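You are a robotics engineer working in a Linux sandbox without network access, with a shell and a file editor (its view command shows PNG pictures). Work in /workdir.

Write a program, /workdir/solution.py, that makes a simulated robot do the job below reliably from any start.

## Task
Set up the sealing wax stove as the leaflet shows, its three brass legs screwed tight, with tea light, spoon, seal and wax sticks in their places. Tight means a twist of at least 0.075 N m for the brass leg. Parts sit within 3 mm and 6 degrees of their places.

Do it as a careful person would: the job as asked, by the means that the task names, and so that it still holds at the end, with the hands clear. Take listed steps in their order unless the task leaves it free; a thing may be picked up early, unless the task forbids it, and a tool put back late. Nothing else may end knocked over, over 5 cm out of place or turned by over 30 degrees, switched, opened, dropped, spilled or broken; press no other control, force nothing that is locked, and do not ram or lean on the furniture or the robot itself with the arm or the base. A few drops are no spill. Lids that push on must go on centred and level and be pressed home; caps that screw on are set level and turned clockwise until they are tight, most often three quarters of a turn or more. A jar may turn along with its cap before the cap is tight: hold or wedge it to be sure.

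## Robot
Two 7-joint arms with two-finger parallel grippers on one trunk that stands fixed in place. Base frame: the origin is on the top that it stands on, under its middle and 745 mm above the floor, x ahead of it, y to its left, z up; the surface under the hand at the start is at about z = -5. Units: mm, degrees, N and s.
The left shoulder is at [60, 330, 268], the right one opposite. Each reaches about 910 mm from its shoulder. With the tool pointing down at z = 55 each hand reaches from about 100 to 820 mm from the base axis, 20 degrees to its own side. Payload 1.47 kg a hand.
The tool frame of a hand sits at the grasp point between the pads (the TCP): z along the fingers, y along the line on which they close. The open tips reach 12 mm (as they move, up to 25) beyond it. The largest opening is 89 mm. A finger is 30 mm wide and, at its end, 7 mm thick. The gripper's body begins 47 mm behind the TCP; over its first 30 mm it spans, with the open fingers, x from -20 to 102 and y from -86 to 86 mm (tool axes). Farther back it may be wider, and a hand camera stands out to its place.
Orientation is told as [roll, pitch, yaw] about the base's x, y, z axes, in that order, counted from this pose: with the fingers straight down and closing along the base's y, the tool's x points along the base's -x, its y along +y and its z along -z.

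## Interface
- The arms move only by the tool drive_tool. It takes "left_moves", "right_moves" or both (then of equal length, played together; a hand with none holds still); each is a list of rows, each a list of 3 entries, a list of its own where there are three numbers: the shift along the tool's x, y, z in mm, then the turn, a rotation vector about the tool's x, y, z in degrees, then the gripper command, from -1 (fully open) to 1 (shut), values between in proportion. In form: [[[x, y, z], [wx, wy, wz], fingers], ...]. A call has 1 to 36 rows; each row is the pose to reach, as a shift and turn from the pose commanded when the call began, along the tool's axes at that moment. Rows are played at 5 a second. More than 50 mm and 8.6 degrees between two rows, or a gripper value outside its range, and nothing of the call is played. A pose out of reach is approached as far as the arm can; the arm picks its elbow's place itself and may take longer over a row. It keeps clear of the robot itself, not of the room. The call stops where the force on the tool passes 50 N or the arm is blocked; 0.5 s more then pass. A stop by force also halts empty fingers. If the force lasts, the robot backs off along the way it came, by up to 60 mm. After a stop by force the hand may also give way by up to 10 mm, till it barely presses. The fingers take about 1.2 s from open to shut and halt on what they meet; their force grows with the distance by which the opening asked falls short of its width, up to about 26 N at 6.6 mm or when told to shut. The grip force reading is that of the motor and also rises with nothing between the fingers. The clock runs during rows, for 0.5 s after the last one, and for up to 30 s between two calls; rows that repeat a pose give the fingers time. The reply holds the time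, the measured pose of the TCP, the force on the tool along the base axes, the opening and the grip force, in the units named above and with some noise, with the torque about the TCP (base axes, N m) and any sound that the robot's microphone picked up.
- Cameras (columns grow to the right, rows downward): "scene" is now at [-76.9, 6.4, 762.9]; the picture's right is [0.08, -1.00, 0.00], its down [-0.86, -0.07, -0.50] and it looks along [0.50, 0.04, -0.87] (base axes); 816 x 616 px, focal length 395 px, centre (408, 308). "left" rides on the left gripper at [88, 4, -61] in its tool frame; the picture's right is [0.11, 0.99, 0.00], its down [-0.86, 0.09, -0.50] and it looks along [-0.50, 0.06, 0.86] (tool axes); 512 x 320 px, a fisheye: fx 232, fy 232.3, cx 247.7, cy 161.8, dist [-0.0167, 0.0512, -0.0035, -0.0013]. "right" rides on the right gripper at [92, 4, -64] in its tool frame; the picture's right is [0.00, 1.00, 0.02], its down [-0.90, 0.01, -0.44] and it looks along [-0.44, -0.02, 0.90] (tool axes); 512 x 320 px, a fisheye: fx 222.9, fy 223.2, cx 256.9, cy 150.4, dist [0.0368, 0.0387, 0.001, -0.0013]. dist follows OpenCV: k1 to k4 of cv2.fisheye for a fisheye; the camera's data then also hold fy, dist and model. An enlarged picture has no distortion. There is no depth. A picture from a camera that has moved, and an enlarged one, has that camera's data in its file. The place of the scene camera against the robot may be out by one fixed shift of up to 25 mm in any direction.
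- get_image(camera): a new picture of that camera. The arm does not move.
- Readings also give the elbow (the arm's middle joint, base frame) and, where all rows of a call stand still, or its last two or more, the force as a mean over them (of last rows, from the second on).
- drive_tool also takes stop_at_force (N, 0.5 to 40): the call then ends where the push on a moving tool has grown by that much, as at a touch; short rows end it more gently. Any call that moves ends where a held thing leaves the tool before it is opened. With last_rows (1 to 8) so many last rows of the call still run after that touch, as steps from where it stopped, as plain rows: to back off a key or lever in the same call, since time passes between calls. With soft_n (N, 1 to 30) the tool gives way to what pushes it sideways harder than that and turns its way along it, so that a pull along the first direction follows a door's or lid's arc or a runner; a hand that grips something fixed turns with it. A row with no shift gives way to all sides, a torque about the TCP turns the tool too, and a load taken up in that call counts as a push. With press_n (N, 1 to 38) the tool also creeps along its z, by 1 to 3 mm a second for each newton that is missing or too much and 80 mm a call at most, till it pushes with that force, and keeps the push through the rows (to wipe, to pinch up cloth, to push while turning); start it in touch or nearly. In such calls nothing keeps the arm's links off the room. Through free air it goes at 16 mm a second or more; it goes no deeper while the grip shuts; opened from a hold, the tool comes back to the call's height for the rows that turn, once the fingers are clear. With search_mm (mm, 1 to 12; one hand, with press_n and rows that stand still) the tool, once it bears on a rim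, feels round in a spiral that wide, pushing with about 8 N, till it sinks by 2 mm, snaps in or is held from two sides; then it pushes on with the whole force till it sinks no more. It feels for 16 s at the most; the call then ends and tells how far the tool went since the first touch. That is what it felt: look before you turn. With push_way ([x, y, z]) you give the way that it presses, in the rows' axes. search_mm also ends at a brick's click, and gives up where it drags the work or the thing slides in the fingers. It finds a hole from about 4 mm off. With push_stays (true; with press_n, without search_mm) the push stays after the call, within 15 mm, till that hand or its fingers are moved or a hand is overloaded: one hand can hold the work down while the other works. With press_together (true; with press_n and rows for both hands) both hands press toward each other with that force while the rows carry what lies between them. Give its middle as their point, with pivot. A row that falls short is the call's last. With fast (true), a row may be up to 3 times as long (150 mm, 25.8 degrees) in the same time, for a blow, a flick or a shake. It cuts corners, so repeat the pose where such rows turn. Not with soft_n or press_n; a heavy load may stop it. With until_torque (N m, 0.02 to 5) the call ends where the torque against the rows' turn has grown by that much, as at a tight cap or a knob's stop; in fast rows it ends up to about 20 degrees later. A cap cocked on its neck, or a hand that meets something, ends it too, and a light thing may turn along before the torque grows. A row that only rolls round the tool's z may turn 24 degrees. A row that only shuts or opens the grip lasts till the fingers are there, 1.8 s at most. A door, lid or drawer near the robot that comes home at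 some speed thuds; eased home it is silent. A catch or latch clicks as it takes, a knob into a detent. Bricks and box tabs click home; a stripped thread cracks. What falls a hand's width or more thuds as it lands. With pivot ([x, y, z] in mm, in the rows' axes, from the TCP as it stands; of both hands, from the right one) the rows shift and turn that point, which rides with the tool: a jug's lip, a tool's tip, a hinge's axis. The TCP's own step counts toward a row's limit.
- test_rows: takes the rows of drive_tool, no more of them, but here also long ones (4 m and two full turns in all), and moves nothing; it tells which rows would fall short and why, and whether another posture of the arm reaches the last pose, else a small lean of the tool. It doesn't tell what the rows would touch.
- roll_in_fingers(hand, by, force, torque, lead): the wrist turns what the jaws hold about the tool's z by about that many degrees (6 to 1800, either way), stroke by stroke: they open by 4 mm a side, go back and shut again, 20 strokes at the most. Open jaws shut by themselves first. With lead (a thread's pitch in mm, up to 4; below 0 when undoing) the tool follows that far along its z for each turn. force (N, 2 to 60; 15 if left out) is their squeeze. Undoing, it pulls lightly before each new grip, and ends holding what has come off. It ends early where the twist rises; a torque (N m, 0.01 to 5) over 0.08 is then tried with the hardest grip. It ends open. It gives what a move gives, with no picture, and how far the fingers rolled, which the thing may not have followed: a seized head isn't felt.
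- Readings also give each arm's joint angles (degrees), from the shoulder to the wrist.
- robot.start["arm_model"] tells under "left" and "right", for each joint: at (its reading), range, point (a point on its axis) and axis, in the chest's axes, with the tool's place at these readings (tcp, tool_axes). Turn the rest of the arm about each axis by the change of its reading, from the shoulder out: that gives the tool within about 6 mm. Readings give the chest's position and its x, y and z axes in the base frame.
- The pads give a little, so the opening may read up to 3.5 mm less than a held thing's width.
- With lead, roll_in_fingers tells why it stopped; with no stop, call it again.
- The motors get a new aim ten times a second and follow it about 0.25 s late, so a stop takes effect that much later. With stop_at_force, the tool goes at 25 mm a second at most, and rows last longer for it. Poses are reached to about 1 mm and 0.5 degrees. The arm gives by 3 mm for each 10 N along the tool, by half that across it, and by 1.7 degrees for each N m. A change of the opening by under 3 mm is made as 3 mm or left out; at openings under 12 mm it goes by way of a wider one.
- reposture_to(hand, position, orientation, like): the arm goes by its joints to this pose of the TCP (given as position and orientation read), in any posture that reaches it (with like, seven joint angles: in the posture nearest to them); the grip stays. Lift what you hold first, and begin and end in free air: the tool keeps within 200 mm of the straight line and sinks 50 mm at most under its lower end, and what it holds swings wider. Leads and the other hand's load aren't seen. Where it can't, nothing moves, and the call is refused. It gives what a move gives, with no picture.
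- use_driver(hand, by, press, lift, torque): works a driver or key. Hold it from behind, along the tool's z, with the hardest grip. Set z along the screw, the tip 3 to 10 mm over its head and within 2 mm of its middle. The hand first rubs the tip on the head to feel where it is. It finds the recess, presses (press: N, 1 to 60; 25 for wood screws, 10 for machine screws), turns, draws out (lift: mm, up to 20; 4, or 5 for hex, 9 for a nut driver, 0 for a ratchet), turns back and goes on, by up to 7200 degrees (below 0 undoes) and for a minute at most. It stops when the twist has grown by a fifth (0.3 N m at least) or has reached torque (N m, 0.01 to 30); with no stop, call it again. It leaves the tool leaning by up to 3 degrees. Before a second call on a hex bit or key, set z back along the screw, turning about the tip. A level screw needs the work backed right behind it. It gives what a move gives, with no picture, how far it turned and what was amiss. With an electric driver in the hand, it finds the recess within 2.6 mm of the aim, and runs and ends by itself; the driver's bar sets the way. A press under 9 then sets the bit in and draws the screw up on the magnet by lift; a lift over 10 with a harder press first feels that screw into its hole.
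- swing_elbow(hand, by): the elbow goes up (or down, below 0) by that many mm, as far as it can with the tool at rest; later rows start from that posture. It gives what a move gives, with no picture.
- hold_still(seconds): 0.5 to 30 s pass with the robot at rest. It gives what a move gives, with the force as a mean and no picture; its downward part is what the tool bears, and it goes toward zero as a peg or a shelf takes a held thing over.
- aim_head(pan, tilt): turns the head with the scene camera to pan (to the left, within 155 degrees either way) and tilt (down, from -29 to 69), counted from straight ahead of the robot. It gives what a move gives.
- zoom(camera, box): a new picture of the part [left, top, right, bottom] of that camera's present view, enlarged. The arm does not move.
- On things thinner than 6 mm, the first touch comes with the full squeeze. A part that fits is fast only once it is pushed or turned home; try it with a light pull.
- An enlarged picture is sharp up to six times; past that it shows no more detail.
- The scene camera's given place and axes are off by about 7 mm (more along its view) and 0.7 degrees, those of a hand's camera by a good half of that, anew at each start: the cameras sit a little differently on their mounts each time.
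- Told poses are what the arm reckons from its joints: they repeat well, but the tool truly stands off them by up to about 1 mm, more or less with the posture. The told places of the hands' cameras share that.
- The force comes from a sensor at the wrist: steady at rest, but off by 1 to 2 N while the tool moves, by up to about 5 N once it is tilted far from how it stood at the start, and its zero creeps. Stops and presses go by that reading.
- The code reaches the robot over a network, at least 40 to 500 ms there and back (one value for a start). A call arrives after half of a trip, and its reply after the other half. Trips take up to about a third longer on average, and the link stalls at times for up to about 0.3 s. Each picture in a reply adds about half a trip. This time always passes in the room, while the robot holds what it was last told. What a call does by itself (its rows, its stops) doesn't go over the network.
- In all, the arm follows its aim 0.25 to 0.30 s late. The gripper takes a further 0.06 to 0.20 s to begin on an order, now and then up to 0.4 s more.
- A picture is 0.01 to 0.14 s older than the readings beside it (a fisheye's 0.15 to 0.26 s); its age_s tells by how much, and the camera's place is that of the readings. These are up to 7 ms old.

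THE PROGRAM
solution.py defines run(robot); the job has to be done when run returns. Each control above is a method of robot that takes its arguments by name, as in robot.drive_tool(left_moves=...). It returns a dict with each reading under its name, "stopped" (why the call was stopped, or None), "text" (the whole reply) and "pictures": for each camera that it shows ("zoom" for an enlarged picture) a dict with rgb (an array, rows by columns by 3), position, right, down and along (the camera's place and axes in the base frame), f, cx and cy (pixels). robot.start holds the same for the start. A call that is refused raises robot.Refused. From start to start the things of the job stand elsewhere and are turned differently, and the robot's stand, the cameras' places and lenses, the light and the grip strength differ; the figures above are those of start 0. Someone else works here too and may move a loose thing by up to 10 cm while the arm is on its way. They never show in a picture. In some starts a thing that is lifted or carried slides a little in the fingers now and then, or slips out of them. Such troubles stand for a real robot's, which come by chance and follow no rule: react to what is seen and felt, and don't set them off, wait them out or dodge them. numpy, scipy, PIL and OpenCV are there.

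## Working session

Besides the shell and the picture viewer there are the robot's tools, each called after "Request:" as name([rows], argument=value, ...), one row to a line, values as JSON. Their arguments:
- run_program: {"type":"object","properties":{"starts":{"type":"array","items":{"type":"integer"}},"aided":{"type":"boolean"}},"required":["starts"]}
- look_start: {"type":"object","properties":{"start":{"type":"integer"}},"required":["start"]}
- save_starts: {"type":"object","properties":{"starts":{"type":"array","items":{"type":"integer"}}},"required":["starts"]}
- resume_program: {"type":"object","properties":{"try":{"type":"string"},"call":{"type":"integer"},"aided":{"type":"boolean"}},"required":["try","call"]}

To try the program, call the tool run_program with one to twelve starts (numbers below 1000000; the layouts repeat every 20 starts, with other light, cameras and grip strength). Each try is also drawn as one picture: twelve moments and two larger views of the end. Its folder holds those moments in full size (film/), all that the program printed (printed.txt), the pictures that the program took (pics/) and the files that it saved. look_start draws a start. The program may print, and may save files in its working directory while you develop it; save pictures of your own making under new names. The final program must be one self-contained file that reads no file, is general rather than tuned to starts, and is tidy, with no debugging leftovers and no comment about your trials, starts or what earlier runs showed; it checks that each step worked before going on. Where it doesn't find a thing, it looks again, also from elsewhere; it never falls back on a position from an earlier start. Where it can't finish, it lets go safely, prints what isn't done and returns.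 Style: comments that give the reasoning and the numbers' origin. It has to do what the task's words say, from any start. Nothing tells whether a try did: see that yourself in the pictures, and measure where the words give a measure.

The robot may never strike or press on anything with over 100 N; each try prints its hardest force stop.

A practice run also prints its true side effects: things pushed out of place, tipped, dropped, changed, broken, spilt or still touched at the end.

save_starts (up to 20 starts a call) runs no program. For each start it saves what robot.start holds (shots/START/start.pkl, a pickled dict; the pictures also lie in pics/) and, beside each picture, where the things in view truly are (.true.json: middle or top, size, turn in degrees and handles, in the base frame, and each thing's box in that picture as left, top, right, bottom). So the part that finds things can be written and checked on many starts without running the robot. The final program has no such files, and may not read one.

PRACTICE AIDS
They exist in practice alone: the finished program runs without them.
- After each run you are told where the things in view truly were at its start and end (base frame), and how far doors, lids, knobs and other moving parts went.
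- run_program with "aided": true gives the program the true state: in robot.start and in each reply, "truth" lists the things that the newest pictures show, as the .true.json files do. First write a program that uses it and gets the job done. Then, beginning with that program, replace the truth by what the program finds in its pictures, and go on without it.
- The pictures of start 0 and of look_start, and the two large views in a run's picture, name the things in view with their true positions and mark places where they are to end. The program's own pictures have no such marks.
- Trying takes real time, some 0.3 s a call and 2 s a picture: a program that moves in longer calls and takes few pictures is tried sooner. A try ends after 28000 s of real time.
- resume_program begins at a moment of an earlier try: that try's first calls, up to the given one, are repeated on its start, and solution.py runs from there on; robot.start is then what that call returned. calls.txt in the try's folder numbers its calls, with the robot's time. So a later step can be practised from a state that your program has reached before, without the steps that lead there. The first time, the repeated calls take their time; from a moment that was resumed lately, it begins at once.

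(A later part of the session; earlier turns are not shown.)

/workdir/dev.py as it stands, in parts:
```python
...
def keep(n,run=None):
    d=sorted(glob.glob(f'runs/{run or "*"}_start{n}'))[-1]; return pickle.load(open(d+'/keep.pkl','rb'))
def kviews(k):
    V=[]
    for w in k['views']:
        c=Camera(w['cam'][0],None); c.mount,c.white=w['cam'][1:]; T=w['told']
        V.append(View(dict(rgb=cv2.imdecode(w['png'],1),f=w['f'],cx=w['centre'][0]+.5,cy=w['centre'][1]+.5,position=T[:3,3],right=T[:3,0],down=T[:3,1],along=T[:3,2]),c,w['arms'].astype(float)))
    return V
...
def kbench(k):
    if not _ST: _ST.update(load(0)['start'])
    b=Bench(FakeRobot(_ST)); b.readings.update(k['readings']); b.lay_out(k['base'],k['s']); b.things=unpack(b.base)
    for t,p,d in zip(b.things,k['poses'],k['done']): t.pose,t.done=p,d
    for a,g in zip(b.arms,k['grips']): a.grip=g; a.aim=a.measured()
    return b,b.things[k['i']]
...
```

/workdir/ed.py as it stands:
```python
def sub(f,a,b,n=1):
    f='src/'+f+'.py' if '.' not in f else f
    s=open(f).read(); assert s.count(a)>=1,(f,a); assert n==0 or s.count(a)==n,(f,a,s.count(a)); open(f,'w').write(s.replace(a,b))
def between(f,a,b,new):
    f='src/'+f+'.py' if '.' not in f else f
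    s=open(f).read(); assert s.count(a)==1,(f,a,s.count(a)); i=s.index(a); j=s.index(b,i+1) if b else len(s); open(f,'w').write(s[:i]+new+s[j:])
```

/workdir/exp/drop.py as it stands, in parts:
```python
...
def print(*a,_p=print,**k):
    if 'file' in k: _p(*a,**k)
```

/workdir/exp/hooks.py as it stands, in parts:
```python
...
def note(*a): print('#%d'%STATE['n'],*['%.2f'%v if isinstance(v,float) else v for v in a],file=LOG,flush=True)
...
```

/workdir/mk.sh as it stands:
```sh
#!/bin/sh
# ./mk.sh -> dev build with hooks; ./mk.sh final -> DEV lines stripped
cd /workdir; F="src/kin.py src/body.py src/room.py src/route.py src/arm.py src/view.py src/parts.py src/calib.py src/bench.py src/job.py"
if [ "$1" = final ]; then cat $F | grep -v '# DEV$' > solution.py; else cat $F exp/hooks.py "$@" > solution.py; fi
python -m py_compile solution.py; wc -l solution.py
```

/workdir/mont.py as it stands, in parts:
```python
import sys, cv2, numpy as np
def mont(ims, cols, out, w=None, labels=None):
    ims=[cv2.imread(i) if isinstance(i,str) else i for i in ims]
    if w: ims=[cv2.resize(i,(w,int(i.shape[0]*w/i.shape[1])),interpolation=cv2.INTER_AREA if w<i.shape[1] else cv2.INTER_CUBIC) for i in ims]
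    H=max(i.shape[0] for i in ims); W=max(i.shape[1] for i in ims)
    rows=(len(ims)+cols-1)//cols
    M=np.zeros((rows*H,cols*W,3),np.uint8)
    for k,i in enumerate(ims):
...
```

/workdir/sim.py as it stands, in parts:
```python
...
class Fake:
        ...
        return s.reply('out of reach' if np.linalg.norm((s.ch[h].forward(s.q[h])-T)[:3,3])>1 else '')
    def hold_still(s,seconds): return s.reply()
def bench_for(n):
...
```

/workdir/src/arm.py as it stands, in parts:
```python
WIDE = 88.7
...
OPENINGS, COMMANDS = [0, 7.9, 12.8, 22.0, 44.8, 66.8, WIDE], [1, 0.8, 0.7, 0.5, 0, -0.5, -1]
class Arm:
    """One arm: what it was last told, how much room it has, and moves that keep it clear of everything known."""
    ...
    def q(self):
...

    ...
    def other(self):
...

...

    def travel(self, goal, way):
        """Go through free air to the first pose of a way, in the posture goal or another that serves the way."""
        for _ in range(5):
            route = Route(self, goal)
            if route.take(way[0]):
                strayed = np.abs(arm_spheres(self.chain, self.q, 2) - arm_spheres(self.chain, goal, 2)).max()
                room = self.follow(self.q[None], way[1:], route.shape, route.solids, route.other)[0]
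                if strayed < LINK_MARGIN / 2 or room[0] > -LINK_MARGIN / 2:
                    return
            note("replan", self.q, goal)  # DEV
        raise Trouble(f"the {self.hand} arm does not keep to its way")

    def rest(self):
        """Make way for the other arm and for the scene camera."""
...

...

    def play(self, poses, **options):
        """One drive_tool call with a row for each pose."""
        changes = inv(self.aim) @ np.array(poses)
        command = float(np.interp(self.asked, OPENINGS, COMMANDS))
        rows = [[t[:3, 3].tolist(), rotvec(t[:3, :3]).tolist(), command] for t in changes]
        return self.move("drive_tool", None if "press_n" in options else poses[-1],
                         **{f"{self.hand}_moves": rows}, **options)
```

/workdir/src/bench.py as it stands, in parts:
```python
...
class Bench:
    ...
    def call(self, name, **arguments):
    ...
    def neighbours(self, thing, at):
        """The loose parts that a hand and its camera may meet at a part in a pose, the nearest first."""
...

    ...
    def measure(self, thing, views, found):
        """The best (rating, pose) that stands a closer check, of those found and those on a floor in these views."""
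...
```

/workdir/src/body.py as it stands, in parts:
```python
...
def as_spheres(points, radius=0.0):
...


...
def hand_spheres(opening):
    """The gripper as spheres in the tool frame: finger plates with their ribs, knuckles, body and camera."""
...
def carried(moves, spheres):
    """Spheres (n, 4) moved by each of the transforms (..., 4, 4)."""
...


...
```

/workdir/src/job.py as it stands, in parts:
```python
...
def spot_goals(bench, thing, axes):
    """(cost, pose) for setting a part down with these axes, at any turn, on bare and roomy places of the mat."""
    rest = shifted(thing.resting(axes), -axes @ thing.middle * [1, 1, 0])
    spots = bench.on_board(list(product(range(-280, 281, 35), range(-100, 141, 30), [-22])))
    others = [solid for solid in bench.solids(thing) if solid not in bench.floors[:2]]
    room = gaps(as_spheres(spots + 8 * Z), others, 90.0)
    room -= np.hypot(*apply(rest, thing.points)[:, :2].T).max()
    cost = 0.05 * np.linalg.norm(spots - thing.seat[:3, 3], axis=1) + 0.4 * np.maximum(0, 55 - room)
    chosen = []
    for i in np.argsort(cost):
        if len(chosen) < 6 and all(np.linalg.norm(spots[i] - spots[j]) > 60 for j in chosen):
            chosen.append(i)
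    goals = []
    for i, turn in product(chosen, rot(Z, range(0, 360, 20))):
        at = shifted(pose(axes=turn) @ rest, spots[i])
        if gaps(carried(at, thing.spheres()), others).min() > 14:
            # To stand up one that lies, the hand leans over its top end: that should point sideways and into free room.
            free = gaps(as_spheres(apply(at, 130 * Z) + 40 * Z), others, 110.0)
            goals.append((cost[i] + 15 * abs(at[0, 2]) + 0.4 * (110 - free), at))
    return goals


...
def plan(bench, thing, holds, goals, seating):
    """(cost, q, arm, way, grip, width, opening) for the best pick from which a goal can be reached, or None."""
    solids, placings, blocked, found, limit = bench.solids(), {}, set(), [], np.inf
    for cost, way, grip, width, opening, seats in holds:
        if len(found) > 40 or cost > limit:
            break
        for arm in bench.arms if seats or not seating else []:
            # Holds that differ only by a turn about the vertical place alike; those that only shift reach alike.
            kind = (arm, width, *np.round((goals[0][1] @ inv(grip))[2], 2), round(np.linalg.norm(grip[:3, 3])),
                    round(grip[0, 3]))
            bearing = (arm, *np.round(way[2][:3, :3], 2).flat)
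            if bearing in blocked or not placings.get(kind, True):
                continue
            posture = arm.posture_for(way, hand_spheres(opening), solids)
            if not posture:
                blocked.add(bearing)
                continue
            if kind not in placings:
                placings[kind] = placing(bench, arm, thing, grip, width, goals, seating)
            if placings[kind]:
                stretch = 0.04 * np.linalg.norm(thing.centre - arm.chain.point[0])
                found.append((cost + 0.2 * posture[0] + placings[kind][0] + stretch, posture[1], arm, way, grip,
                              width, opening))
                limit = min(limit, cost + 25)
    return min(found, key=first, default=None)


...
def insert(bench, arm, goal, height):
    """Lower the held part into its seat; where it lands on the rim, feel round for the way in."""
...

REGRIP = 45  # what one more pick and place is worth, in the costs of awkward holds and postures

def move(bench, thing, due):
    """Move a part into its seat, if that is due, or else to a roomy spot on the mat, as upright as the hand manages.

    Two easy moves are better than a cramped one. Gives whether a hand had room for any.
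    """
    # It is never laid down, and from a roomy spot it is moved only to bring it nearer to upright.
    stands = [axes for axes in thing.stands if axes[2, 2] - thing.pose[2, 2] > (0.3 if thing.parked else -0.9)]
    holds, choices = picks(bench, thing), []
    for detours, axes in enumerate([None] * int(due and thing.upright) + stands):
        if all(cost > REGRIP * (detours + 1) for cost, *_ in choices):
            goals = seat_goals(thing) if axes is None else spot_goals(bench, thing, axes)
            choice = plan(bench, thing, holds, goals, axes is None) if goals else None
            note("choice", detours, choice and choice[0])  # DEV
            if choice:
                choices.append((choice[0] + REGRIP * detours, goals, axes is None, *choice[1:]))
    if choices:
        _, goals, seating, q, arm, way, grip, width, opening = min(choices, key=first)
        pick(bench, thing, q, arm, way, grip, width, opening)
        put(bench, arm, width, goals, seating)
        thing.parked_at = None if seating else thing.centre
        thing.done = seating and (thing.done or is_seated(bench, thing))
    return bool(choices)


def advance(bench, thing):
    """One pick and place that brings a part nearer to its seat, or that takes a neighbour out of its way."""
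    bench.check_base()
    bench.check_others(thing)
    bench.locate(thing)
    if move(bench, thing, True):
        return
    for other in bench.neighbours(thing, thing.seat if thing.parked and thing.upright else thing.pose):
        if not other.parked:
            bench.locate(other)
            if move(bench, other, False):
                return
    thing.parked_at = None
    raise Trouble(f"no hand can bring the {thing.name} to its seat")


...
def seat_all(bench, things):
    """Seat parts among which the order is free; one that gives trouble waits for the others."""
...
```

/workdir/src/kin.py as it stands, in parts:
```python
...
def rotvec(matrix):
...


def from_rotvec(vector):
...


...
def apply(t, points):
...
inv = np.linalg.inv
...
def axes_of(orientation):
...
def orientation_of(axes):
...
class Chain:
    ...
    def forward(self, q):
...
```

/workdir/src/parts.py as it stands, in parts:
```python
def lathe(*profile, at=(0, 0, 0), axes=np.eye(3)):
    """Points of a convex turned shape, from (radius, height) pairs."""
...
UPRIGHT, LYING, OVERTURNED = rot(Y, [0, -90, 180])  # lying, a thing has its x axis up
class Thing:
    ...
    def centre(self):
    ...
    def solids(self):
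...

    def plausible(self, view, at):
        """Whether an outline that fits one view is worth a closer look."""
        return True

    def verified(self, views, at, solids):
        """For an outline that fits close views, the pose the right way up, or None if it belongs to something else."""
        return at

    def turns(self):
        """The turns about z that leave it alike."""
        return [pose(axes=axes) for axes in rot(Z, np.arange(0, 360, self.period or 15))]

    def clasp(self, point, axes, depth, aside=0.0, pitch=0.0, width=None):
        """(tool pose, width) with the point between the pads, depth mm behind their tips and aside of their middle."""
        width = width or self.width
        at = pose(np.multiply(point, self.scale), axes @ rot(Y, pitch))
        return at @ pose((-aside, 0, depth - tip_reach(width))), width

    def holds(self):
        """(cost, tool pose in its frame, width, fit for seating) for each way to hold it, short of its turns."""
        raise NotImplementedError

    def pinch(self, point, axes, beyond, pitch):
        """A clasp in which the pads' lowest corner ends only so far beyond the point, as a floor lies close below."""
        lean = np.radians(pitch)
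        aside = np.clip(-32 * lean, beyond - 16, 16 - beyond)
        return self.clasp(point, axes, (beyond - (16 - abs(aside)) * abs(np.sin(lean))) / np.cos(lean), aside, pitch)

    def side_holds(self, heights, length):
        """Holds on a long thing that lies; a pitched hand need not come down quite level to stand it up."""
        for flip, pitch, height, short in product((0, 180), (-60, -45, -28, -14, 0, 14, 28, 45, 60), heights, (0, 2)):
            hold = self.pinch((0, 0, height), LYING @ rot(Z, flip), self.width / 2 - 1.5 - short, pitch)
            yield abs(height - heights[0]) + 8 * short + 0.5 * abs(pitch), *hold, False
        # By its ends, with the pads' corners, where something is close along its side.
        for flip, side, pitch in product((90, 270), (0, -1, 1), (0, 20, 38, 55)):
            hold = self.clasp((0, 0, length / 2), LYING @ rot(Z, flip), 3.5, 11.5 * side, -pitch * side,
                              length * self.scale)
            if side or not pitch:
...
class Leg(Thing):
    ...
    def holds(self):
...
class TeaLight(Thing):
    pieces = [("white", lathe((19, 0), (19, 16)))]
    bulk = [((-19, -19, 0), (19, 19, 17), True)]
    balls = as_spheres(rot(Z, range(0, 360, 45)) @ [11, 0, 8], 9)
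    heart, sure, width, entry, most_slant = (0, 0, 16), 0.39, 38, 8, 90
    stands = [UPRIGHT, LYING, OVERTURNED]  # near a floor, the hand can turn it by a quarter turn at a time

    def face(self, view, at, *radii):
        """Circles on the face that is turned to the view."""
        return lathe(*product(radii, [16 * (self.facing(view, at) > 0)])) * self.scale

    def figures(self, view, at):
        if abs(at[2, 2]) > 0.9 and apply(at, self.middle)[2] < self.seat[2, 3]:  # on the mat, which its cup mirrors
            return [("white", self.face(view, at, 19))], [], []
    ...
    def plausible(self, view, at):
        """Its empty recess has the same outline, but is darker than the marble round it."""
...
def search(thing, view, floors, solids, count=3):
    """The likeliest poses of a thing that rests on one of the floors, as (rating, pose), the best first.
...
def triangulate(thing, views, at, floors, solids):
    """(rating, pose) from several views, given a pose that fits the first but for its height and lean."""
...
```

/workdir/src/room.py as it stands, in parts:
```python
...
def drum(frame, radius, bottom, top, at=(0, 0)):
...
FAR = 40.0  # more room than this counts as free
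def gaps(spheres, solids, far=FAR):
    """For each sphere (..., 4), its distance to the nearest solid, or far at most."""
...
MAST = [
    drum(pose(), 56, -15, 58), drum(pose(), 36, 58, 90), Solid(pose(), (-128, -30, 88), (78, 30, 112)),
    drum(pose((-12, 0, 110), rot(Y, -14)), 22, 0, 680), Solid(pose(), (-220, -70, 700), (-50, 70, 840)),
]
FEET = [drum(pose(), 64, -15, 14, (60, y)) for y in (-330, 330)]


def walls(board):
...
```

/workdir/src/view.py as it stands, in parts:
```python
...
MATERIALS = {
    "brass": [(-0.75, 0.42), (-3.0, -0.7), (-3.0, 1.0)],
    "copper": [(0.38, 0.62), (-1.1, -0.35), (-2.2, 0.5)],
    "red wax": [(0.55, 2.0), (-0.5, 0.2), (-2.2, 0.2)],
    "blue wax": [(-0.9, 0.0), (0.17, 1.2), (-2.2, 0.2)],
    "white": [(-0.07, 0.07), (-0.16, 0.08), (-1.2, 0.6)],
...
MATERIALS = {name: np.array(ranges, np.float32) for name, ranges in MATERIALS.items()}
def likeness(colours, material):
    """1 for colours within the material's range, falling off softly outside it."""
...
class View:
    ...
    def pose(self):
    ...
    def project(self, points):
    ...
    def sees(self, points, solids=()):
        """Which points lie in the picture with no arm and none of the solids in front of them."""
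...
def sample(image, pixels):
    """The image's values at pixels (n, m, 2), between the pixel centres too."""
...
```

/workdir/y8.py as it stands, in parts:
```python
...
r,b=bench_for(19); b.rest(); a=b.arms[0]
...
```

```bash
cd /workdir && cat > /tmp/e.py <<'EOF'
import sys; sys.path.insert(0,'/workdir')
from ed import *
sub('job','''        if len(found) > 40 or cost > limit:''','''        if len(found) > 60 or cost > limit:''')
sub('job','''                stretch = 0.04 * np.linalg.norm(thing.centre - arm.chain.point[0])
                found.append((cost + 0.2 * posture[0] + placings[kind][0] + stretch, posture[1], arm, way, grip,
                              width, opening))
                limit = min(limit, cost + 25)
''','''                price = cost + (0 if arm.allowed(way[2]) else 120)
                stretch = 0.04 * np.linalg.norm(thing.centre - arm.chain.point[0])
                found.append((price + 0.2 * posture[0] + placings[kind][0] + stretch, posture[1], arm, way, grip,
                              width, opening))
                limit = min(limit, price + 25)
''')
sub('job','REGRIP = 45 ','REGRIP = 70 ')
sub('job','if all(cost > REGRIP * (detours + 1) for cost, *_ in choices):','if all(cost > REGRIP * detours + 50 for cost, *_ in choices):  # hardly any move costs under 50')
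sub('arm','''    def travel(self, goal, way):''','''    def allowed(self, target):
        """Whether the robot lets the hand go to a pose. Near its trunk it keeps a distance that only it can tell."""
        if gaps(carried(target, hand_spheres(WIDE)), TRUNK).min() >= FAR:
            return True
        self.other.rest()
        reply = self.bench.call("test_rows", **self.rows([target]))
        note("oracle", self.hand, target[:3, 3], orientation_of(target[:3, :3]), reply["text"][-150:])  # DEV
        return "no clear posture" not in reply["text"]

    def travel(self, goal, way):''')
between('arm','    def play(self, poses, **options):',None,'''    def rows(self, poses):
        """The argument of drive_tool with a row for each pose."""
        command = float(np.interp(self.asked, OPENINGS, COMMANDS))
        return {f"{self.hand}_moves": [[change[:3, 3].tolist(), rotvec(change[:3, :3]).tolist(), command]
                                       for change in inv(self.aim) @ np.array(poses)]}

    def play(self, poses, **options):
        return self.move("drive_tool", None if "press_n" in options else poses[-1], **self.rows(poses), **options)
''')
sub('room','''FEET = [drum(pose(), 64, -15, 14, (60, y)) for y in (-330, 330)]
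''','''FEET = [drum(pose(), 64, -15, 14, (60, y)) for y in (-330, 330)]
TRUNK = MAST + [drum(pose(), 64, -15, 320, (60, y)) for y in (-330, 330)]  # with the arms' columns
''')
sub('sim.py','''    def hold_still(s,seconds)''','''    def test_rows(s,**kw):
        h='left' if 'left_moves' in kw else 'right'; sh,rv,g=kw[h+'_moves'][-1]; T=s.ch[h].forward(s.q[h])@pose(sh,from_rotvec(rv)); H=carried(T,hand_spheres(WIDE)); s.asked=getattr(s,'asked',0)+1
        return dict(stopped=None,text='no clear posture' if gaps(H[H[:,3]>8],TRUNK[-2:]).min()<8 else 'ok')
    def hold_still(s,seconds)''')
EOF
python /tmp/e.py && ./mk.sh && cat >> y8.py <<'EOF'
for p,o in (([206.9, 315.9, 32.8],[27.8, 56.1, 127.2]),([204.9, 325.1, 36.2],[30.0, 59.1, 130.5]),([202.0, 331.5, 30.7],[28.4, 56.7, 128.2]),([188.2, 354.5, 85.4],[-1.4, 60.7, 101.5])):
    H=carried(pose(p,axes_of(o)),hand_spheres(WIDE)); g=gaps(H,TRUNK[-2:]); print(g.min(),hand_spheres(WIDE)[g.argmin()])
EOF
python y8.py | tail -4; cat > y9.py <<'EOF'
import sim
from sim import *
def fn(*a):
    if a[0] in('TROUBLE','replan','pick','put','choice'): print(*[np.round(v) if isinstance(v,(np.ndarray,float)) else v for v in a])
dev.note=fn
n=int(sys.argv[1]); r,b=bench_for(n); b.rest(); print([(t.name[:5],t.centre.round()[:2]) for t in b.things], b.base.pose[:3,3].round())
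dev.seat_all(b,b.things[:3])
EOF
(python y9.py 15 > /tmp/a.txt & python y9.py 8 > /tmp/b.txt; wait); cut -c1-420 /tmp/a.txt | sed -n '1p;14,50p'; cut -c1-420 /tmp/b.txt | head -30
```

```text
2241 solution.py
-0.2464971935419129 [  0.    73.05 -68.31  15.  ]
0.4674825471353188 [  0.    73.05 -68.31  15.  ]
1.367150106597805 [ -6.    70.35 -48.76  11.  ]
-5.616052090821569 [  6.    70.35 -48.76  11.  ]
[('brass', array([217., 335.])), ('brass', array([155., 246.])), ('brass', array([238.,  39.])), ('tea l', array([405.,  69.])), ('stove', array([351., 325.])), ('spoon', array([431., -50.])), ('seal', array([268., 167.])), ('red w', array([ 256., -248.])), ('blue ', array([ 256., -207.]))] [315.  26.  24.]
choice 0 None
choice 1 75.0
pick brass leg left [238.  40.  29.] [-0.  1. 88.] open 19.0 q [ 60. -15.  -2. 154.   0.  41. -34.]
put brass leg False [ 218. -109.   29.] [  -0.   -0. -140.] open 30.0 q [ 69.  12.   2. 128.  -0.  40. 110.]
choice 0 None
choice 0 41.0
pick blue wax stick right [ 262. -207.   81.] [  0. -25. 172.] open 27.0 q [ 21. -21.  -2. 146.  10.  78.  23.]
put blue wax stick False [ 311. -144.   81.] [  0. -25. 160.] open 27.0 q [ 20.  -9.   5. 142.  20.  66.  34.]
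choice 0 None
choice 0 44.0
pick red wax stick left [ 256. -248.   83.] [ 0. -0. 88.] open 27.0 q [ 73.  30.  -2.  85.   1.  65. -21.]
put red wax stick False [364. 194.  83.] [   0.   -0. -160.] open 27.0 q [ 22. -19.   2. 152.   1.  47.  44.]
choice 0 None
TROUBLE no hand can bring the brass leg to its seat
choice 0 192.0
choice 1 79.0
pick brass leg left [ 224. -104.   29.] [  -0.   -0. -140.] open 30.0 q [ 71.   8.  -2. 128.   0.  44. 109.]
put brass leg False [223.  -1.  29.] [  -0.   -0. -120.] open 30.0 q [ 60.  -4.   4. 149.   0.  36. 124.]
choice 0 86.0
pick brass leg left [218.  -9.  33.] [ -0. -28.  60.] open 30.0 q [ 77.   9.   0. 126. -20.  68. -31.]
put brass leg False [426. 137.  30.] [  0.  62. -80.] open 30.0 q [ 44.  42.   3.  94. -31. 101. 158.]
choice 0 38.0
pick brass leg left [422. 160.  47.] [   0.   -0. -125.] open 30.0 q [ 28.  -7.  -3. 139.  -0.  48.  80.]
put brass leg True [286.  56.  68.] [  0.   0. 150.] open 30.0 q [ 50. -17.   1. 146.   0.  50.  20.]
replan [ 77. -43. -35. 135. -24.  79. -85.] [   0.  -25.    0.  125.    0.   80. -132.]
[('brass', array([196.,  13.])), ('brass', array([ 155., -124.])), ('brass', array([3000.,    0.])), ('tea l', array([426.,  57.])), ('stove', array([312., 339.])), ('spoon', array([ 388., -197.])), ('seal', array([ 83., -27.])), ('red w', array([ 189., -227.])), ('blue ', array([ 201., -293.]))] [271.   0.  25.]
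choice 0 84.0
pick brass leg left [193.   4.  35.] [  0. -27.  70.] open 22.0 q [ 77.   8.   1. 127. -15.  70. -24.]
put brass leg False [311. 247.  39.] [ 0. 62. 40.] open 30.0 q [  -9.   18.    1.  131.   28.   88. -164.]
choice 0 42.0
pick brass leg right [293. 231.  48.] [  0.  -0. 160.] open 30.0 q [66. 31.  1. 88. -1. 61. 88.]
put brass leg True [272.  79.  69.] [  -0.    0. -136.] open 30.0 q [ 59.   3.   3. 125.  -0.  52.  18.]
choice 0 90.0
pick brass leg right [ 134. -122.   35.] [ -0.  44. 173.] open 30.0 q [ 94. -23.  21. 166. -33.  64. 142.]
replan [ 65. -35.  54. 168. -14.  57. 126.] [ 94. -23.  21. 166. -33.  64. 142.]
replan [ 65. -35.  54. 168. -14.  57. 126.] [ 94. -23.  21. 166. -33.  64. 142.]
replan [ 65. -35.  54. 168. -14.  57. 126.] [ 94. -23.  21. 166. -33.  64. 142.]
replan [ 65. -35.  54. 168. -14.  57. 126.] [ 94. -23.  21. 166. -33.  64. 142.]
replan [ 65. -35.  54. 168. -14.  57. 126.] [ 94. -23.  21. 166. -33.  64. 142.]
TROUBLE the right arm does not keep to its way
choice 0 116.0
pick brass leg right [ 147. -123.   37.] [  0. -44.  -7.] open 30.0 q [108. -23.   4. 167. -40.  67. -35.]
put brass leg False [317. 223.  38.] [  0.  45. -20.] open 30.0 q [  50.   48.    0.   76.   43.   79. -127.]
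choice 0 46.0
pick brass leg right [293. 231.  48.] [  0.  -0. 100.] open 30.0 q [ 66.  31.   1.  88.  -1.  61. 148.]
put brass leg True [300.  29.  69.] [  -0.    0. -136.] open 30.0 q [ 57.  -2.  -1. 131.  -0.  51.  12.]
```

```bash
cd /workdir && grep -n "def allowed" src/arm.py && grep -n "^REGRIP" src/job.py
cat > /tmp/e.py <<'EOF'
import sys; sys.path.insert(0,'/workdir')
from ed import *
sub('job','''            free = gaps(as_spheres(apply(at, 130 * Z) + 40 * Z), others, 110.0)
''','''            free = gaps(as_spheres(at[:3, 3] + np.outer((130, 220), at[:3, 2] + 0.35 * Z)), others + TRUNK, 110.0).min()
''')
sub('job','''    for other in bench.neighbours(thing, thing.seat if thing.parked and thing.upright else thing.pose):
        if not other.parked:
''','''    for other in bench.neighbours(thing, thing.seat if thing.parked else thing.pose):
        if not other.parked and (thing.upright or not thing.parked):  # one that was laid badly is just laid anew
''')
EOF
python /tmp/e.py && ./mk.sh && time C=1 timeout 560 python sim.py layouts "[6,9,10,12,14,15,16,19]" | cut -c1-250
```

```text
100:    def allowed(self, target):
366:REGRIP = 70  # what one more pick and place is worth, in the costs of awkward holds and postures
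2241 solution.py
6 55s n277 room10 ['brass leg'] c0:None c1:72 legR1>0@95lie c0:71 legL59>29@75 c0:33 c0:61 legR45>45@110 c0:33 c0:41 c0:49 c0:85 spoR2>0@113 c0:41 c0:50 c0:48 bluR24>24@113
9 62s n281 room14 ['seal'] c0:59 legL59>29@80 c0:35 c0:76 legR28>62@123 c0:35 c0:None c1:95 legR0>0@120lie c0:72 legL44>45@153 c0:33 c0:57 c0:51 c0:75 c0:38 redR24>24@121 c0:48 bluR24>25@121
10 56s n279 room15 ['spoon'] c0:None c1:81 legL27>28@95lie c0:65 legL44>45@117 c0:35 c0:73 legL61>29@81 c0:42 c0:57 legL44>45@119 c0:38 c0:65 c0:69 c0:38 seaR24>25@121 c0:35 redR25>25@123 c0:46
12 44s n335 room8  c0:None c1:95 legL27>28@91lie c0:111 legL59>29@75 c0:39 c0:None c1:None c0:37 seaL25>25@106 c0:127 c1:213 legR60>29@63 c0:40 c0:87 legR27>62@118 c0:53 c0:63 c0:62 c0:55 spoL16>8@116 c0:37 c0:34 redR24>25@116 c0:50 bluR25>25@116
14 54s n315 room14  c0:None c1:68 legR0>0@101lie c0:131 legL31>62@94 c0:45 c0:62 legL60>29@81 c0:38 c0:64 legL59>29@80 c0:47 c0:61 c0:53 c0:53 spoR8>0@121 c0:36 c0:42 redR24>24@121 c0:49 bluR25>24@121
15 48s n292 room21  c0:60 legL59>29@72 c0:32 c0:77 legL45>45@69 c0:42 c0:None c1:80 legL0>0@121lie c0:73 legL59>29@74 c0:34 c0:62 c0:58 c0:57 spoL16>7@113 c0:40 c0:34 redR25>25@113 c0:50 bluR24>24@113
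16 46s n258 room17 ['brass leg'] c0:59 legL44>45@89 c0:32 c0:None c1:81 legL3>14@109lie c0:74 legR59>29@112 c0:34 c0:39 c0:50 c0:72 spoR17>24@122 c0:47 seaR24>24@125 c0:39 redR26>24@122 c0:50 bluR24>25@122
19 51s n311 room7  c0:235 c1:85 legR12>14@83lie c0:64 legL59>29@74 c0:34 c0:77 legR26>62@90 c0:37 c0:61 legL44>45@83 c0:44 c0:68 c0:56 c0:58 spoR7>8@115 c0:35 c0:40 redR25>25@115 c0:55
real	3m32.016s
user	6m52.269s
sys	0m0.279s
```

```bash
cd /workdir && for s in 306 314 316; do echo == $s; grep -n "DROP tea" -A400 runs/027_start$s/log.txt | grep "^[0-9]*[-:]#" | grep -v " base \|line up\|grip change\|true slide" | cut -c1-170 | head -22; done; cat y1.py; cat dev.py | head -40
```

```text
== 306
378:#406 DROP tea light [ 9.84 21.25]
382-#411 TROUBLE the tea light slipped
386-#421 [41] found tea light 0.50 [348.8 -15.5  32.3] tilt 0.0 err [-0.2  0.5  0.3] tt 180
390-#428 [42] locate tea light 0.53 [349.3 -16.1  30.1] tilt 176.0 err [ 0.3 -0.1 -1.9] tt 180
391-#428 pick tea light right [348.37 -19.56  55.52] [  4.   -13.93 -77.51] open 53.41 q [ 49.93   3.3    4.54 128.46 -16.12  55.73 -38.5 ]
395-#433 [43] near tea light 0.44 [350.9 -17.9  30.1] tilt 176.0 err [ 1.9 -1.9 -1.9] tt 180
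402-#439 put tea light False [330.88  96.27  36.1 ] [   0.  -15. -160.] open 53.41 q [ 56.5   25.33  -2.63 105.21  10.66  62.43  28.  ]
408-#447 [44] held tea light 0.56 [333.2  97.2  21. ] tilt 179.6 err [ 0.2  0.2 -1. ] tt 176
415-#450 short of mat 0.19
425-#464 [45] locate tea light 0.81 [332.7  96.6  10.7] tilt 179.2 err [-0.3 -0.4  0.7] tt 180
426-#464 pick tea light left [340.89 106.86  29.71] [-0.8  60.68 50.22] open 53.41 q [   2.11   19.53    2.88  129.19   46.5    79.92 -154.  ]
431-#470 [46] near tea light 0.75 [333.3  96.4  10.7] tilt 179.2 err [ 0.3 -0.6  0.7] tt 180
438-#476 put tea light False [440.89 -13.98  34.31] [ -0. -30. 120.] open 53.41 q [ 44.85  41.3    0.9   80.29  -7.7   87.68 -12.  ]
444-#484 [47] held tea light 0.56 [430.8   2.9  31.8] tilt 90.4 err [-0.2  0.9  0.8] tt 90
451-#487 short of mat 0.18
458-#498 [48] locate tea light 0.26 [488.5  62.9  18.2] tilt 30.7 err [56.5 61.9 -2.8] tt 90
467-#528 [49] perched tea light 0.27 [513.4 -51.1  15.3] tilt 146.8 err [ 81.4 -52.1  -5.7] tt 90
482-#556 [50] found tea light 0.48 [439.8  -0.8  10.3] tilt 14.9 err [  7.8  -1.8 -10.7] tt 90
485-#562 [51] locate tea light 0.42 [432.7   2.1  18.5] tilt 165.3 err [ 0.7  1.1 -2.5] tt 90
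486-#562 pick tea light right [437.29 -11.23  37.03] [ 15.33  61.35 -47.56] open 53.41 q [  10.88   26.53    1.61  117.98   63.17   74.26 -152.  ]
493-#570 [52] near tea light 0.32 [431.8   2.2  18.5] tilt 165.3 err [-0.2  1.2 -2.5] tt 90
500-#576 put tea light False [422.18  86.13  39.09] [ -0. -15. -80.] open 53.41 q [ 51.86  31.73   1.53  94.89 -12.96  64.37 -40.  ]
== 314
386:#416 DROP tea light [12.18  1.  ]
390-#421 TROUBLE the tea light slipped
400-#451 [41] perched tea light 0.53 [275.1  42.6  39. ] tilt 153.2 err [-0.9  0.6 -1. ] tt 156
403-#457 [42] locate tea light 0.58 [275.5  43.1  37.8] tilt 156.9 err [-0.5  1.1 -2.2] tt 156
408-#465 [43] locate seal 0.77 [193.1  34.8  48.5] tilt 0.1 err [ 0.1  0.8 -0.5] tt 0
409-#465 pick seal left [193.02  34.84  82.58] [ -0.01   0.11 166.46] open 39.24 q [ 66.17 -25.75  -0.33 149.59  -0.29  56.09  52.5 ]
413-#470 [44] near seal 0.73 [193.1  35.1  48.5] tilt 0.1 err [ 0.1  1.1 -0.5] tt 0
420-#476 put seal False [ 276.   -179.69   82.56] [  0.  -0. 160.] open 39.24 q [ 68.69  21.17  -1.85 104.69   0.82  54.15  46.5 ]
426-#484 [45] held seal 0.54 [ 275.7 -180.2   58.1] tilt 0.2 err [-0.3  0.8  0.1] tt 0
433-#487 short of mat -0.22
442-#500 [46] locate tea light 0.58 [275.8  42.9  37.5] tilt 157.1 err [-0.2  0.9 -2.5] tt 156
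445-#506 [47] locate spoon 0.77 [419.7  -2.8  18.4] tilt 8.4 err [-0.3  0.2  0.4] tt 8
446-#506 pick spoon right [428.24  20.2   41.82] [   0.05   -8.4  -110.56] open 26.65 q [ 43.55  20.29   1.87 106.87  -4.72  60.6  -21.5 ]
454-#515 [48] near spoon 0.37 [419.6  -3.3  18.4] tilt 8.4 err [-0.4 -0.3  0.4] tt 8
461-#521 put spoon False [411.37 118.39  41.65] [ -0.  -8. -80.] open 26.65 q [ 53.27  31.16   0.82  95.55  -7.2   59.07 -42.  ]
467-#529 [49] held spoon 0.51 [415.8  94.5  28. ] tilt 8.0 err [-0.2  0.5  0. ] tt 8
474-#532 short of mat -0.45
485-#547 [50] locate tea light 0.58 [275.6  42.9  37.7] tilt 157.1 err [-0.4  0.9 -2.3] tt 156
489-#554 [51] locate stove ring 0.62 [392.8 225.2  15.7] tilt 0.4 err [-1.2  0.2 -0.3] tt 0
490-#554 pick stove ring left [392.77 225.19  26.28] [-0.1  -0.44 46.35] open 88.70 q [  17.83  -12.11   -0.13  151.52   -0.57   40.31 -115.5 ]
494-#559 [52] near stove ring 0.67 [392.7 225.4  15.7] tilt 0.4 err [-1.3  0.4 -0.3] tt 0
501-#565 put stove ring False [383.03 263.25  25.94] [   0.   -0. -145.] open 88.70 q [ 42.47 -12.85 -32.4  156.18 -11.91  35.31  55.5 ]
== 316
547:#626 DROP tea light [ 9.38 20.17]
551-#631 TROUBLE the tea light slipped
555-#641 [52] found tea light 0.50 [327.5 -89.6  40. ] tilt 0.0 err [-0.5  0.4 -0. ] tt 180
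559-#648 [53] locate tea light 0.54 [328.  -89.3  37.8] tilt 175.7 err [ 0.   0.7 -2.2] tt 180
560-#648 pick tea light right [333.06 -95.34  68.15] [  0.   -45.66 129.86] open 52.92 q [ 15.74   2.44  -2.78 135.86  42.18  72.2   38.5 ]
564-#653 [54] near tea light 0.37 [328.5 -89.4  37.8] tilt 175.7 err [ 0.5  0.6 -2.2] tt 180
571-#659 put tea light False [365.32  96.95  39.41] [  0.  40. -80.] open 52.92 q [  48.04   14.54   -0.58  129.53   75.55   31.92 -118.  ]
577-#667 [55] held tea light 0.54 [360.3 123.8  37.4] tilt 105.7 err [ 0.3  0.8 -1.6] tt 105
582-#671 [56] held tea light 0.49 [360.  125.8  39.1] tilt 89.8 err [-0.   0.8 -0.9] tt 89
589-#674 short of mat 3.91
599-#688 [57] locate tea light 0.00 [323.1 -99.1  32.2] tilt 0.0 err [ -36.9 -222.1    3.2] tt 90
605-#715 [58] perched tea light 0.40 [359.5 123.4  27.1] tilt 142.7 err [-0.5  0.4 -1.9] tt 90
610-#723 [59] locate tea light 0.00 [323.1 -99.1  32.2] tilt 0.0 err [ -36.9 -222.1    3.2] tt 90
611-#725 [60] found tea light 0.47 [ 273.7 -180.1   40. ] tilt 0.0 err [ -86.3 -303.1   11. ] tt 90
616-#733 [61] locate tea light 0.00 [323.1 -99.1  32.2] tilt 0.0 err [ -36.9 -222.1    3.2] tt 90
617-#735 [62] found tea light 0.45 [ 275.2 -225.5   40. ] tilt 0.0 err [ -84.8 -348.5   11. ] tt 90
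620-#741 [63] locate tea light 0.00 [323.1 -99.1  32.2] tilt 0.0 err [ -36.9 -222.1    3.2] tt 90
625-#767 [64] perched tea light 0.36 [363.4 117.8  15.7] tilt 106.5 err [  3.4  -5.2 -13.3] tt 90
628-#773 [65] locate tea light 0.00 [323.1 -99.1  32.2] tilt 0.0 err [ -36.9 -222.1    3.2] tt 90
629-#775 [66] found tea light 0.51 [ 259.7 -246.8   18.8] tilt 10.0 err [-100.3 -369.8  -10.2] tt 90
630-#775 TROUBLE the tea light does not show clearly
637-#786 [67] locate tea light 0.28 [ 306.8 -233.4   30.5] tilt 170.3 err [ -53.2 -356.4    1.5] tt 90
from dev import *
ims=[]
for n,idx in eval(sys.argv[1]):
    K=keep(n)
    for i in idx:
        k=K[i]; V=kviews(k); c=np.array(k['truth']['centre'])
        for v in V[:2]:
            m=v.project(c); w=300; kk=w/2/(float(sys.argv[2])*v.scale(c))
            im=cv2.warpAffine(bgr(v),np.array([[kk,0,w/2-kk*m[0]],[0,kk,w/2-kk*m[1]]]),(w,w),flags=cv2.INTER_CUBIC)
            cv2.putText(im,f"{n} {i} t{k['truth']['tilt']}",(3,14),0,.5,(0,255,255)); ims.append(im)
        print(n,i,apply(inv(k['base']),c)/k['s'],k['truth']['tilt'],(inv(k['base'])@k['at'])[:3,:3].round(2).tolist())
mont(ims,4,'pics/m.png',300)
import os; os.environ["OMP_NUM_THREADS"]=os.environ["OPENBLAS_NUM_THREADS"]="1"
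import os
for f in 'kin body room route arm view parts calib bench job'.split():
    if os.path.exists(f'src/{f}.py'): exec(compile(open(f'src/{f}.py').read(),f'src/{f}.py','exec'))
import pickle,glob,re,sys,time
from mont import mont
np.set_printoptions(precision=2,suppress=True,linewidth=190)
def load(n): return pickle.load(open(glob.glob(f'runs/00[678]_start{100+n}/data.pkl')[0],'rb'))
def truth(d): return {t['name']:t for t in d['start']['truth']}
def dots(im,px,col=(0,0,255),k=1,r=None):
    for p in np.reshape(px,(-1,2)):
        if np.abs(p).max()<5000: cv2.circle(im,(int(round((p[0]+.5)*k-.5)),int(round((p[1]+.5)*k-.5))),(0 if k==1 else 1) if r is None else r,col,-1)
    return im
def bgr(v): return (255*(v.rgb[:,:,::-1]/255)**.7).astype('u1').copy()
CAL=pickle.load(open('calib.pkl','rb'))
def views(n,d=None):
    d=d or load(n); c=CAL[n]; cams={k:Camera(k,d['start']['pictures'][k]) for k in c['M']}
    for k in cams: cams[k].mount=c['M'][k]; cams[k].white=c['W'][k]
    ch={h:Chain(d['start'],h) for h in('left','right')}; V=[]
    for p in d['pics']:
        r=p['readings']
        sp=np.concatenate([np.r_[arm_spheres(ch[h],np.array(r[h+'_joint angles'])),carried(pose(r[h+'_position'],axes_of(r[h+'_orientation'])),hand_spheres(r[h+'_grip_width']))] for h in ch])
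        v=View(p['pic'],cams[p['cam']],sp); v.tag=p['tag']; v.cam=p['cam']; v.truth=p['truth']; V.append(v)
    return d,c,V
def kit(s): return {'brass leg':Leg('leg',s),'tea light':TeaLight('tea',s),'wooden stove ring':Ring('ring',s),'melting spoon':Spoon('spoon',s),'seal stamp':Seal('seal',s),'red wax stick':Stick('red',s),'blue wax stick':Stick('blue',s)}
def fixed(c):
    b=Base('base',c['s']); b.pose=c['F']; o=Board('board',c['s']); o.pose=c['F']
    return b,o,[o.solids()[0],o.solids()[-1],b.solids()[0]],MAST+FEET+walls(c['F']@pose([0,20*c['s'],-22*c['s']]))+b.solids()+o.solids()
def draw(t,v,at,solids=(),w=300):
    p,_,_=outline(t,v,at,110); p=apply(at,p); ok=v.sees(p,solids); px=v.project(p)
    c=(px.min(0)+px.max(0))/2; h=np.ptp(px,axis=0).max()*.65; k=w/2/h
    im=cv2.warpAffine(bgr(v),np.array([[k,0,w/2-k*c[0]],[0,k,w/2-k*c[1]]]),(w,w),flags=cv2.INTER_CUBIC)
    q=(px-c)*k+w/2; dots(im,q[ok],(255,255,0),r=1); dots(im,q[~ok],(255,0,255),r=1); return im
def mid(t): return Z*8*t.scale if isinstance(t,TeaLight) else t.middle
def resid(t,v,at,solids):
    p,n,m=outline(t,v,at,300); w=apply(at,p); px=v.project(w); k=v.f/((w-v.eye)@v.pose[:3,2])
    e,val=v.edges(px,n,m,1.2*k.mean()); ok=(val>.3)&v.sees(w,solids)
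    return np.c_[p/t.scale,-((e-px)*n).sum(1)/k][ok]
def note(*a): pass
judge=trace=note
```

```bash
cd /workdir && sed -n 40,70p dev.py; cat > y10.py <<'EOF'
from dev import *
L=[]
for d in sorted(glob.glob('runs/02[67]_start*/keep.pkl')):
    n=int(re.search(r'start(\d+)',d)[1]); K=keep(n)
    for j,k in enumerate(K):
        if k['i']==3 and k['tag']=='locate' and k['truth'] and 60<k['truth']['tilt']<120 and np.linalg.norm(apply(k['poses'][3],Z*8)-k['truth']['centre'])<30: L.append((n,j,round(np.degrees(np.arccos(k['poses'][3][2,2]))),k['truth']['tilt'],round(np.degrees(np.arccos(k['at'][2,2])))))
print(L)
EOF
python y10.py; python y1.py "((306,(48,51)),(316,(57,59)))" 45 >/dev/null
```

```text
judge=trace=note
def keep(n,run=None):
    d=sorted(glob.glob(f'runs/{run or "*"}_start{n}'))[-1]; return pickle.load(open(d+'/keep.pkl','rb'))
def kviews(k):
    V=[]
    for w in k['views']:
        c=Camera(w['cam'][0],None); c.mount,c.white=w['cam'][1:]; T=w['told']
        V.append(View(dict(rgb=cv2.imdecode(w['png'],1),f=w['f'],cx=w['centre'][0]+.5,cy=w['centre'][1]+.5,position=T[:3,3],right=T[:3,0],down=T[:3,1],along=T[:3,2]),c,w['arms'].astype(float)))
    return V
class FakeRobot:
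    def __init__(s,start): s.start=start
_ST={}
def kbench(k):
    if not _ST: _ST.update(load(0)['start'])
    b=Bench(FakeRobot(_ST)); b.readings.update(k['readings']); b.lay_out(k['base'],k['s']); b.things=unpack(b.base)
    for t,p,d in zip(b.things,k['poses'],k['done']): t.pose,t.done=p,d
    for a,g in zip(b.arms,k['grips']): a.grip=g; a.aim=a.measured()
    return b,b.things[k['i']]
import json
def zooms(n,run=None,K=None):
    """all zoom pictures of a run as (number, lazy view), with the mounts kept in keep.pkl; hands told apart by log"""
    d=sorted(glob.glob(f'runs/{run or "*"}_start{n}'))[-1]; cams={}
    for k in (K or keep(n,run)):
        for w in k['views']: cams[w['cam'][0]]=w['cam'][1:]
    calls=[int(l.split()[0]) for l in open(d+'/calls.txt') if re.match(r'\d+ .* s zoom',l)]
    hands={int(m[1]):m[2] for l in open(d+'/log.txt') if (m:=re.match(r'\s+(\d+) \w+ ([lr]) ',l))}
    out=[]
    for c,f in zip(calls,sorted(glob.glob(d+'/pics/*_zoom.json'),key=lambda f:int(f.split('/')[-1].split('_')[0]))):
        j=json.load(open(f)); name='scene' if j['position'][2]>700 else dict(l='left',r='right')[hands[max(k for k in hands if k<c)]]
        def mk(j=j,f=f,name=name):
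            cam=Camera(name,None); cam.mount,cam.white=cams[name]; return View(dict(j,rgb=cv2.imread(f[:-4]+'png')[:,:,::-1].copy()),cam)
[(265, 42, 61, 90, 61), (265, 44, 23, 90, 23), (265, 46, 25, 90, 12), (265, 48, 25, 90, 25), (265, 50, 63, 90, 63), (265, 52, 23, 90, 25), (265, 54, 36, 90, 37), (265, 56, 27, 90, 27), (265, 58, 35, 90, 35), (265, 60, 64, 90, 64), (306, 48, 90, 90, 31), (306, 51, 15, 90, 165), (306, 64, 90, 90, 0), (306, 66, 117, 90, 119), (306, 74, 90, 90, 0), (306, 76, 17, 90, 0), (310, 61, 90, 90, 89), (314, 61, 90, 90, 0), (314, 63, 90, 90, 0), (314, 65, 139, 90, 0), (314, 67, 118, 90, 118), (314, 69, 118, 90, 0), (314, 71, 90, 90, 0), (314, 73, 139, 90, 130), (314, 79, 90, 90, 0), (314, 81, 135, 90, 0), (314, 83, 137, 90, 144), (314, 89, 90, 90, 0), (314, 94, 120, 90, 0), (316, 57, 90, 90, 0), (316, 59, 143, 90, 0), (316, 65, 106, 90, 0), (316, 69, 89, 90, 0), (316, 73, 122, 90, 129), (316, 75, 138, 90, 134), (316, 80, 90, 90, 0), (316, 84, 121, 90, 168), (318, 63, 90, 90, 90)]
```

View /workdir/pics/m.png

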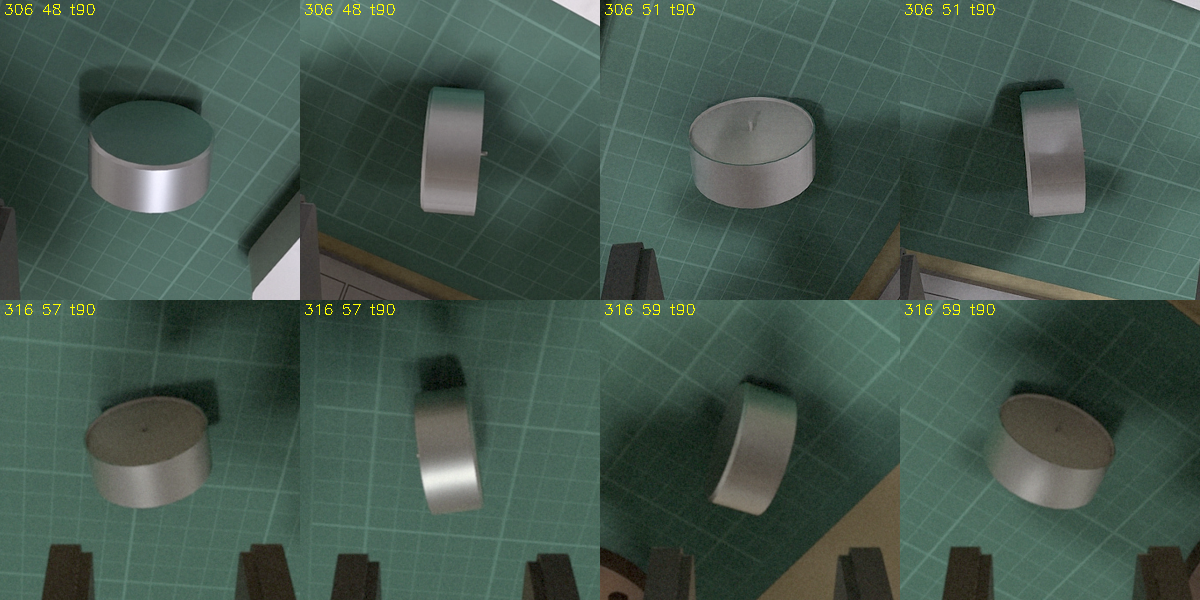

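```bash
cd /workdir && cat > /tmp/e.py <<'EOF'
import sys; sys.path.insert(0,'/workdir')
from ed import *
sub('parts','''    stands = [UPRIGHT, LYING, OVERTURNED]  # near''','''    rests = [UPRIGHT, LYING]
    stands = [UPRIGHT, LYING, OVERTURNED]  # near''')
between('parts','''    def plausible(self, view, at):
        """Its empty recess''','''    def holds(self):
        for aside in (9, -9):  # off centre''','''    def plausible(self, view, at):
        """Its empty recess has the same outline, but is darker than the marble round it."""
        around = apply(at, self.middle) + lathe((27, 8)) * self.scale
        inner, outer = (np.median(sample(view.colours, view.project(points[None]))[..., 2])
                        for points in (self.crest(view, at), around))
        return inner > outer - 0.3

    def crest(self, view, at):
        """Points on its side that is turned up, which is white or tin; the other sides are shaded or mirror the mat."""
        if abs(at[2, 2]) > 0.4:
            return apply(at, self.face(view, at, 8, 12, 16))
        points = apply(at, lathe((19, 5), (19, 11)) * self.scale)
        return points[points[:, 2] > points[:, 2].max() - 4]

    def verified(self, views, at, solids):
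        """Both faces are plain; only the wick, a dark speck in the middle, tells the top."""
        white, specks = [], []
        for view in views:
            facing, crest, face = self.facing(view, at), self.crest(view, at), apply(at, self.face(view, at, 8))
            colours = sample(view.colours, view.project(crest[None]))[0]
            white += list(likeness(colours, MATERIALS["white"])[view.sees(crest, solids)])
            if abs(facing) > 0.3 and view.sees(face, solids).all():
                patch = face.mean(0) + np.mgrid[-8:8.1:0.5, -8:8.1:0.5].T @ at[:3, :2].T
                dark = cv2.morphologyEx(sample(view.colours, view.project(patch)), cv2.MORPH_BLACKHAT, np.ones((9, 9)))
                specks.append((dark[9:-9, 9:-9, 2].max(), facing))
        if not white or np.mean(white) < 0.8 or gaps(as_spheres(apply(at, self.middle)), solids) < -3:
            return None
        if abs(at[2, 2]) < 0.4 and (not specks or self.pose is not None and self.parked):
            right = self.pose is None or at[:3, 2] @ self.pose[:3, 2] > 0  # as it was set down
        elif specks:
            speck, facing = min(specks)  # the wick is about 0.5 darker than the wax; grain on the tin makes 0.04
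            right = (speck > 0.15) == (facing > 0)
        else:
            return None
        return at if right else at @ pose(2 * self.middle, OVERTURNED)

''')
EOF
python /tmp/e.py; cat > y11.py <<'EOF'
from dev import *
from multiprocessing import Pool
def f(a):
    n,js=a; K=keep(n); out=[]
    for j in js or [j for j,k in enumerate(K) if k['i']==3 and k['tag']=='locate'][:2]:
        k=K[j]; b,t=kbench(k); V=kviews(k); t0=time.time()
        if abs(t.pose[2,2])<.05: t.parked_at=t.centre
        r,at=b.measure(t,V,[triangulate(t,V,t.pose,b.floors,b.solids(t))])
        out.append('%d/%d prior%.0f r%.2f tilt%.0f true%d err%.0f dot%.1f %.0fs'%(n,j,np.degrees(np.arccos(t.pose[2,2])),r,np.degrees(np.arccos(at[2,2])),k['truth']['tilt'],np.linalg.norm(apply(at,Z*8*t.scale)-k['truth']['centre']),at[:3,2]@t.pose[:3,2],time.time()-t0))
    return ' | '.join(out)
for l in Pool(2).imap(f,eval(sys.argv[1])): print(l,flush=True)
EOF
python y11.py "[(265,(42,44,50)),(306,(48,51,64,66,74,76)),(310,(61,)),(314,(61,63,65,67,71,79,81,94)),(316,(57,59,65,69,73,80,84)),(318,(63,))]"
```

```text
265/42 prior61 r0.53 tilt88 true90 err1 dot0.0 4s | 265/44 prior23 r0.53 tilt87 true90 err1 dot0.3 4s | 265/50 prior63 r0.41 tilt87 true90 err14 dot-0.4 4s
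306/48 prior90 r0.63 tilt88 true90 err1 dot1.0 2s | 306/51 prior15 r0.62 tilt90 true90 err1 dot0.1 2s | 306/64 prior90 r0.57 tilt90 true90 err0 dot1.0 2s | 306/66 prior117 r0.55 tilt91 true90 err1 dot0.9 2s | 306/74 prior90 r0.56 tilt90 true90 err1 dot1.0 3s | 306/76 prior17 r0.56 tilt90 true90 err0 dot-0.2 2s
310/61 prior90 r0.56 tilt89 true90 err2 dot1.0 2s
314/61 prior90 r0.58 tilt88 true90 err1 dot1.0 2s | 314/63 prior90 r0.57 tilt91 true90 err1 dot1.0 1s | 314/65 prior139 r0.57 tilt90 true90 err1 dot-0.6 2s | 314/67 prior118 r0.63 tilt89 true90 err1 dot-0.9 1s | 314/71 prior90 r0.60 tilt91 true90 err1 dot1.0 1s | 314/79 prior90 r0.55 tilt90 true90 err0 dot1.0 3s | 314/81 prior135 r0.61 tilt89 true90 err0 dot0.7 3s | 314/94 prior120 r0.55 tilt88 true90 err2 dot-0.9 1s
316/57 prior90 r0.58 tilt90 true90 err0 dot1.0 3s | 316/59 prior143 r0.60 tilt90 true90 err1 dot-0.6 1s | 316/65 prior106 r0.51 tilt91 true90 err1 dot-0.9 1s | 316/69 prior89 r0.56 tilt92 true90 err1 dot1.0 2s | 316/73 prior122 r0.56 tilt87 true90 err1 dot-0.8 2s | 316/80 prior90 r0.56 tilt90 true90 err0 dot0.9 1s | 316/84 prior121 r0.63 tilt90 true90 err0 dot-0.8 2s
318/63 prior90 r0.59 tilt90 true90 err1 dot1.0 1s
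```

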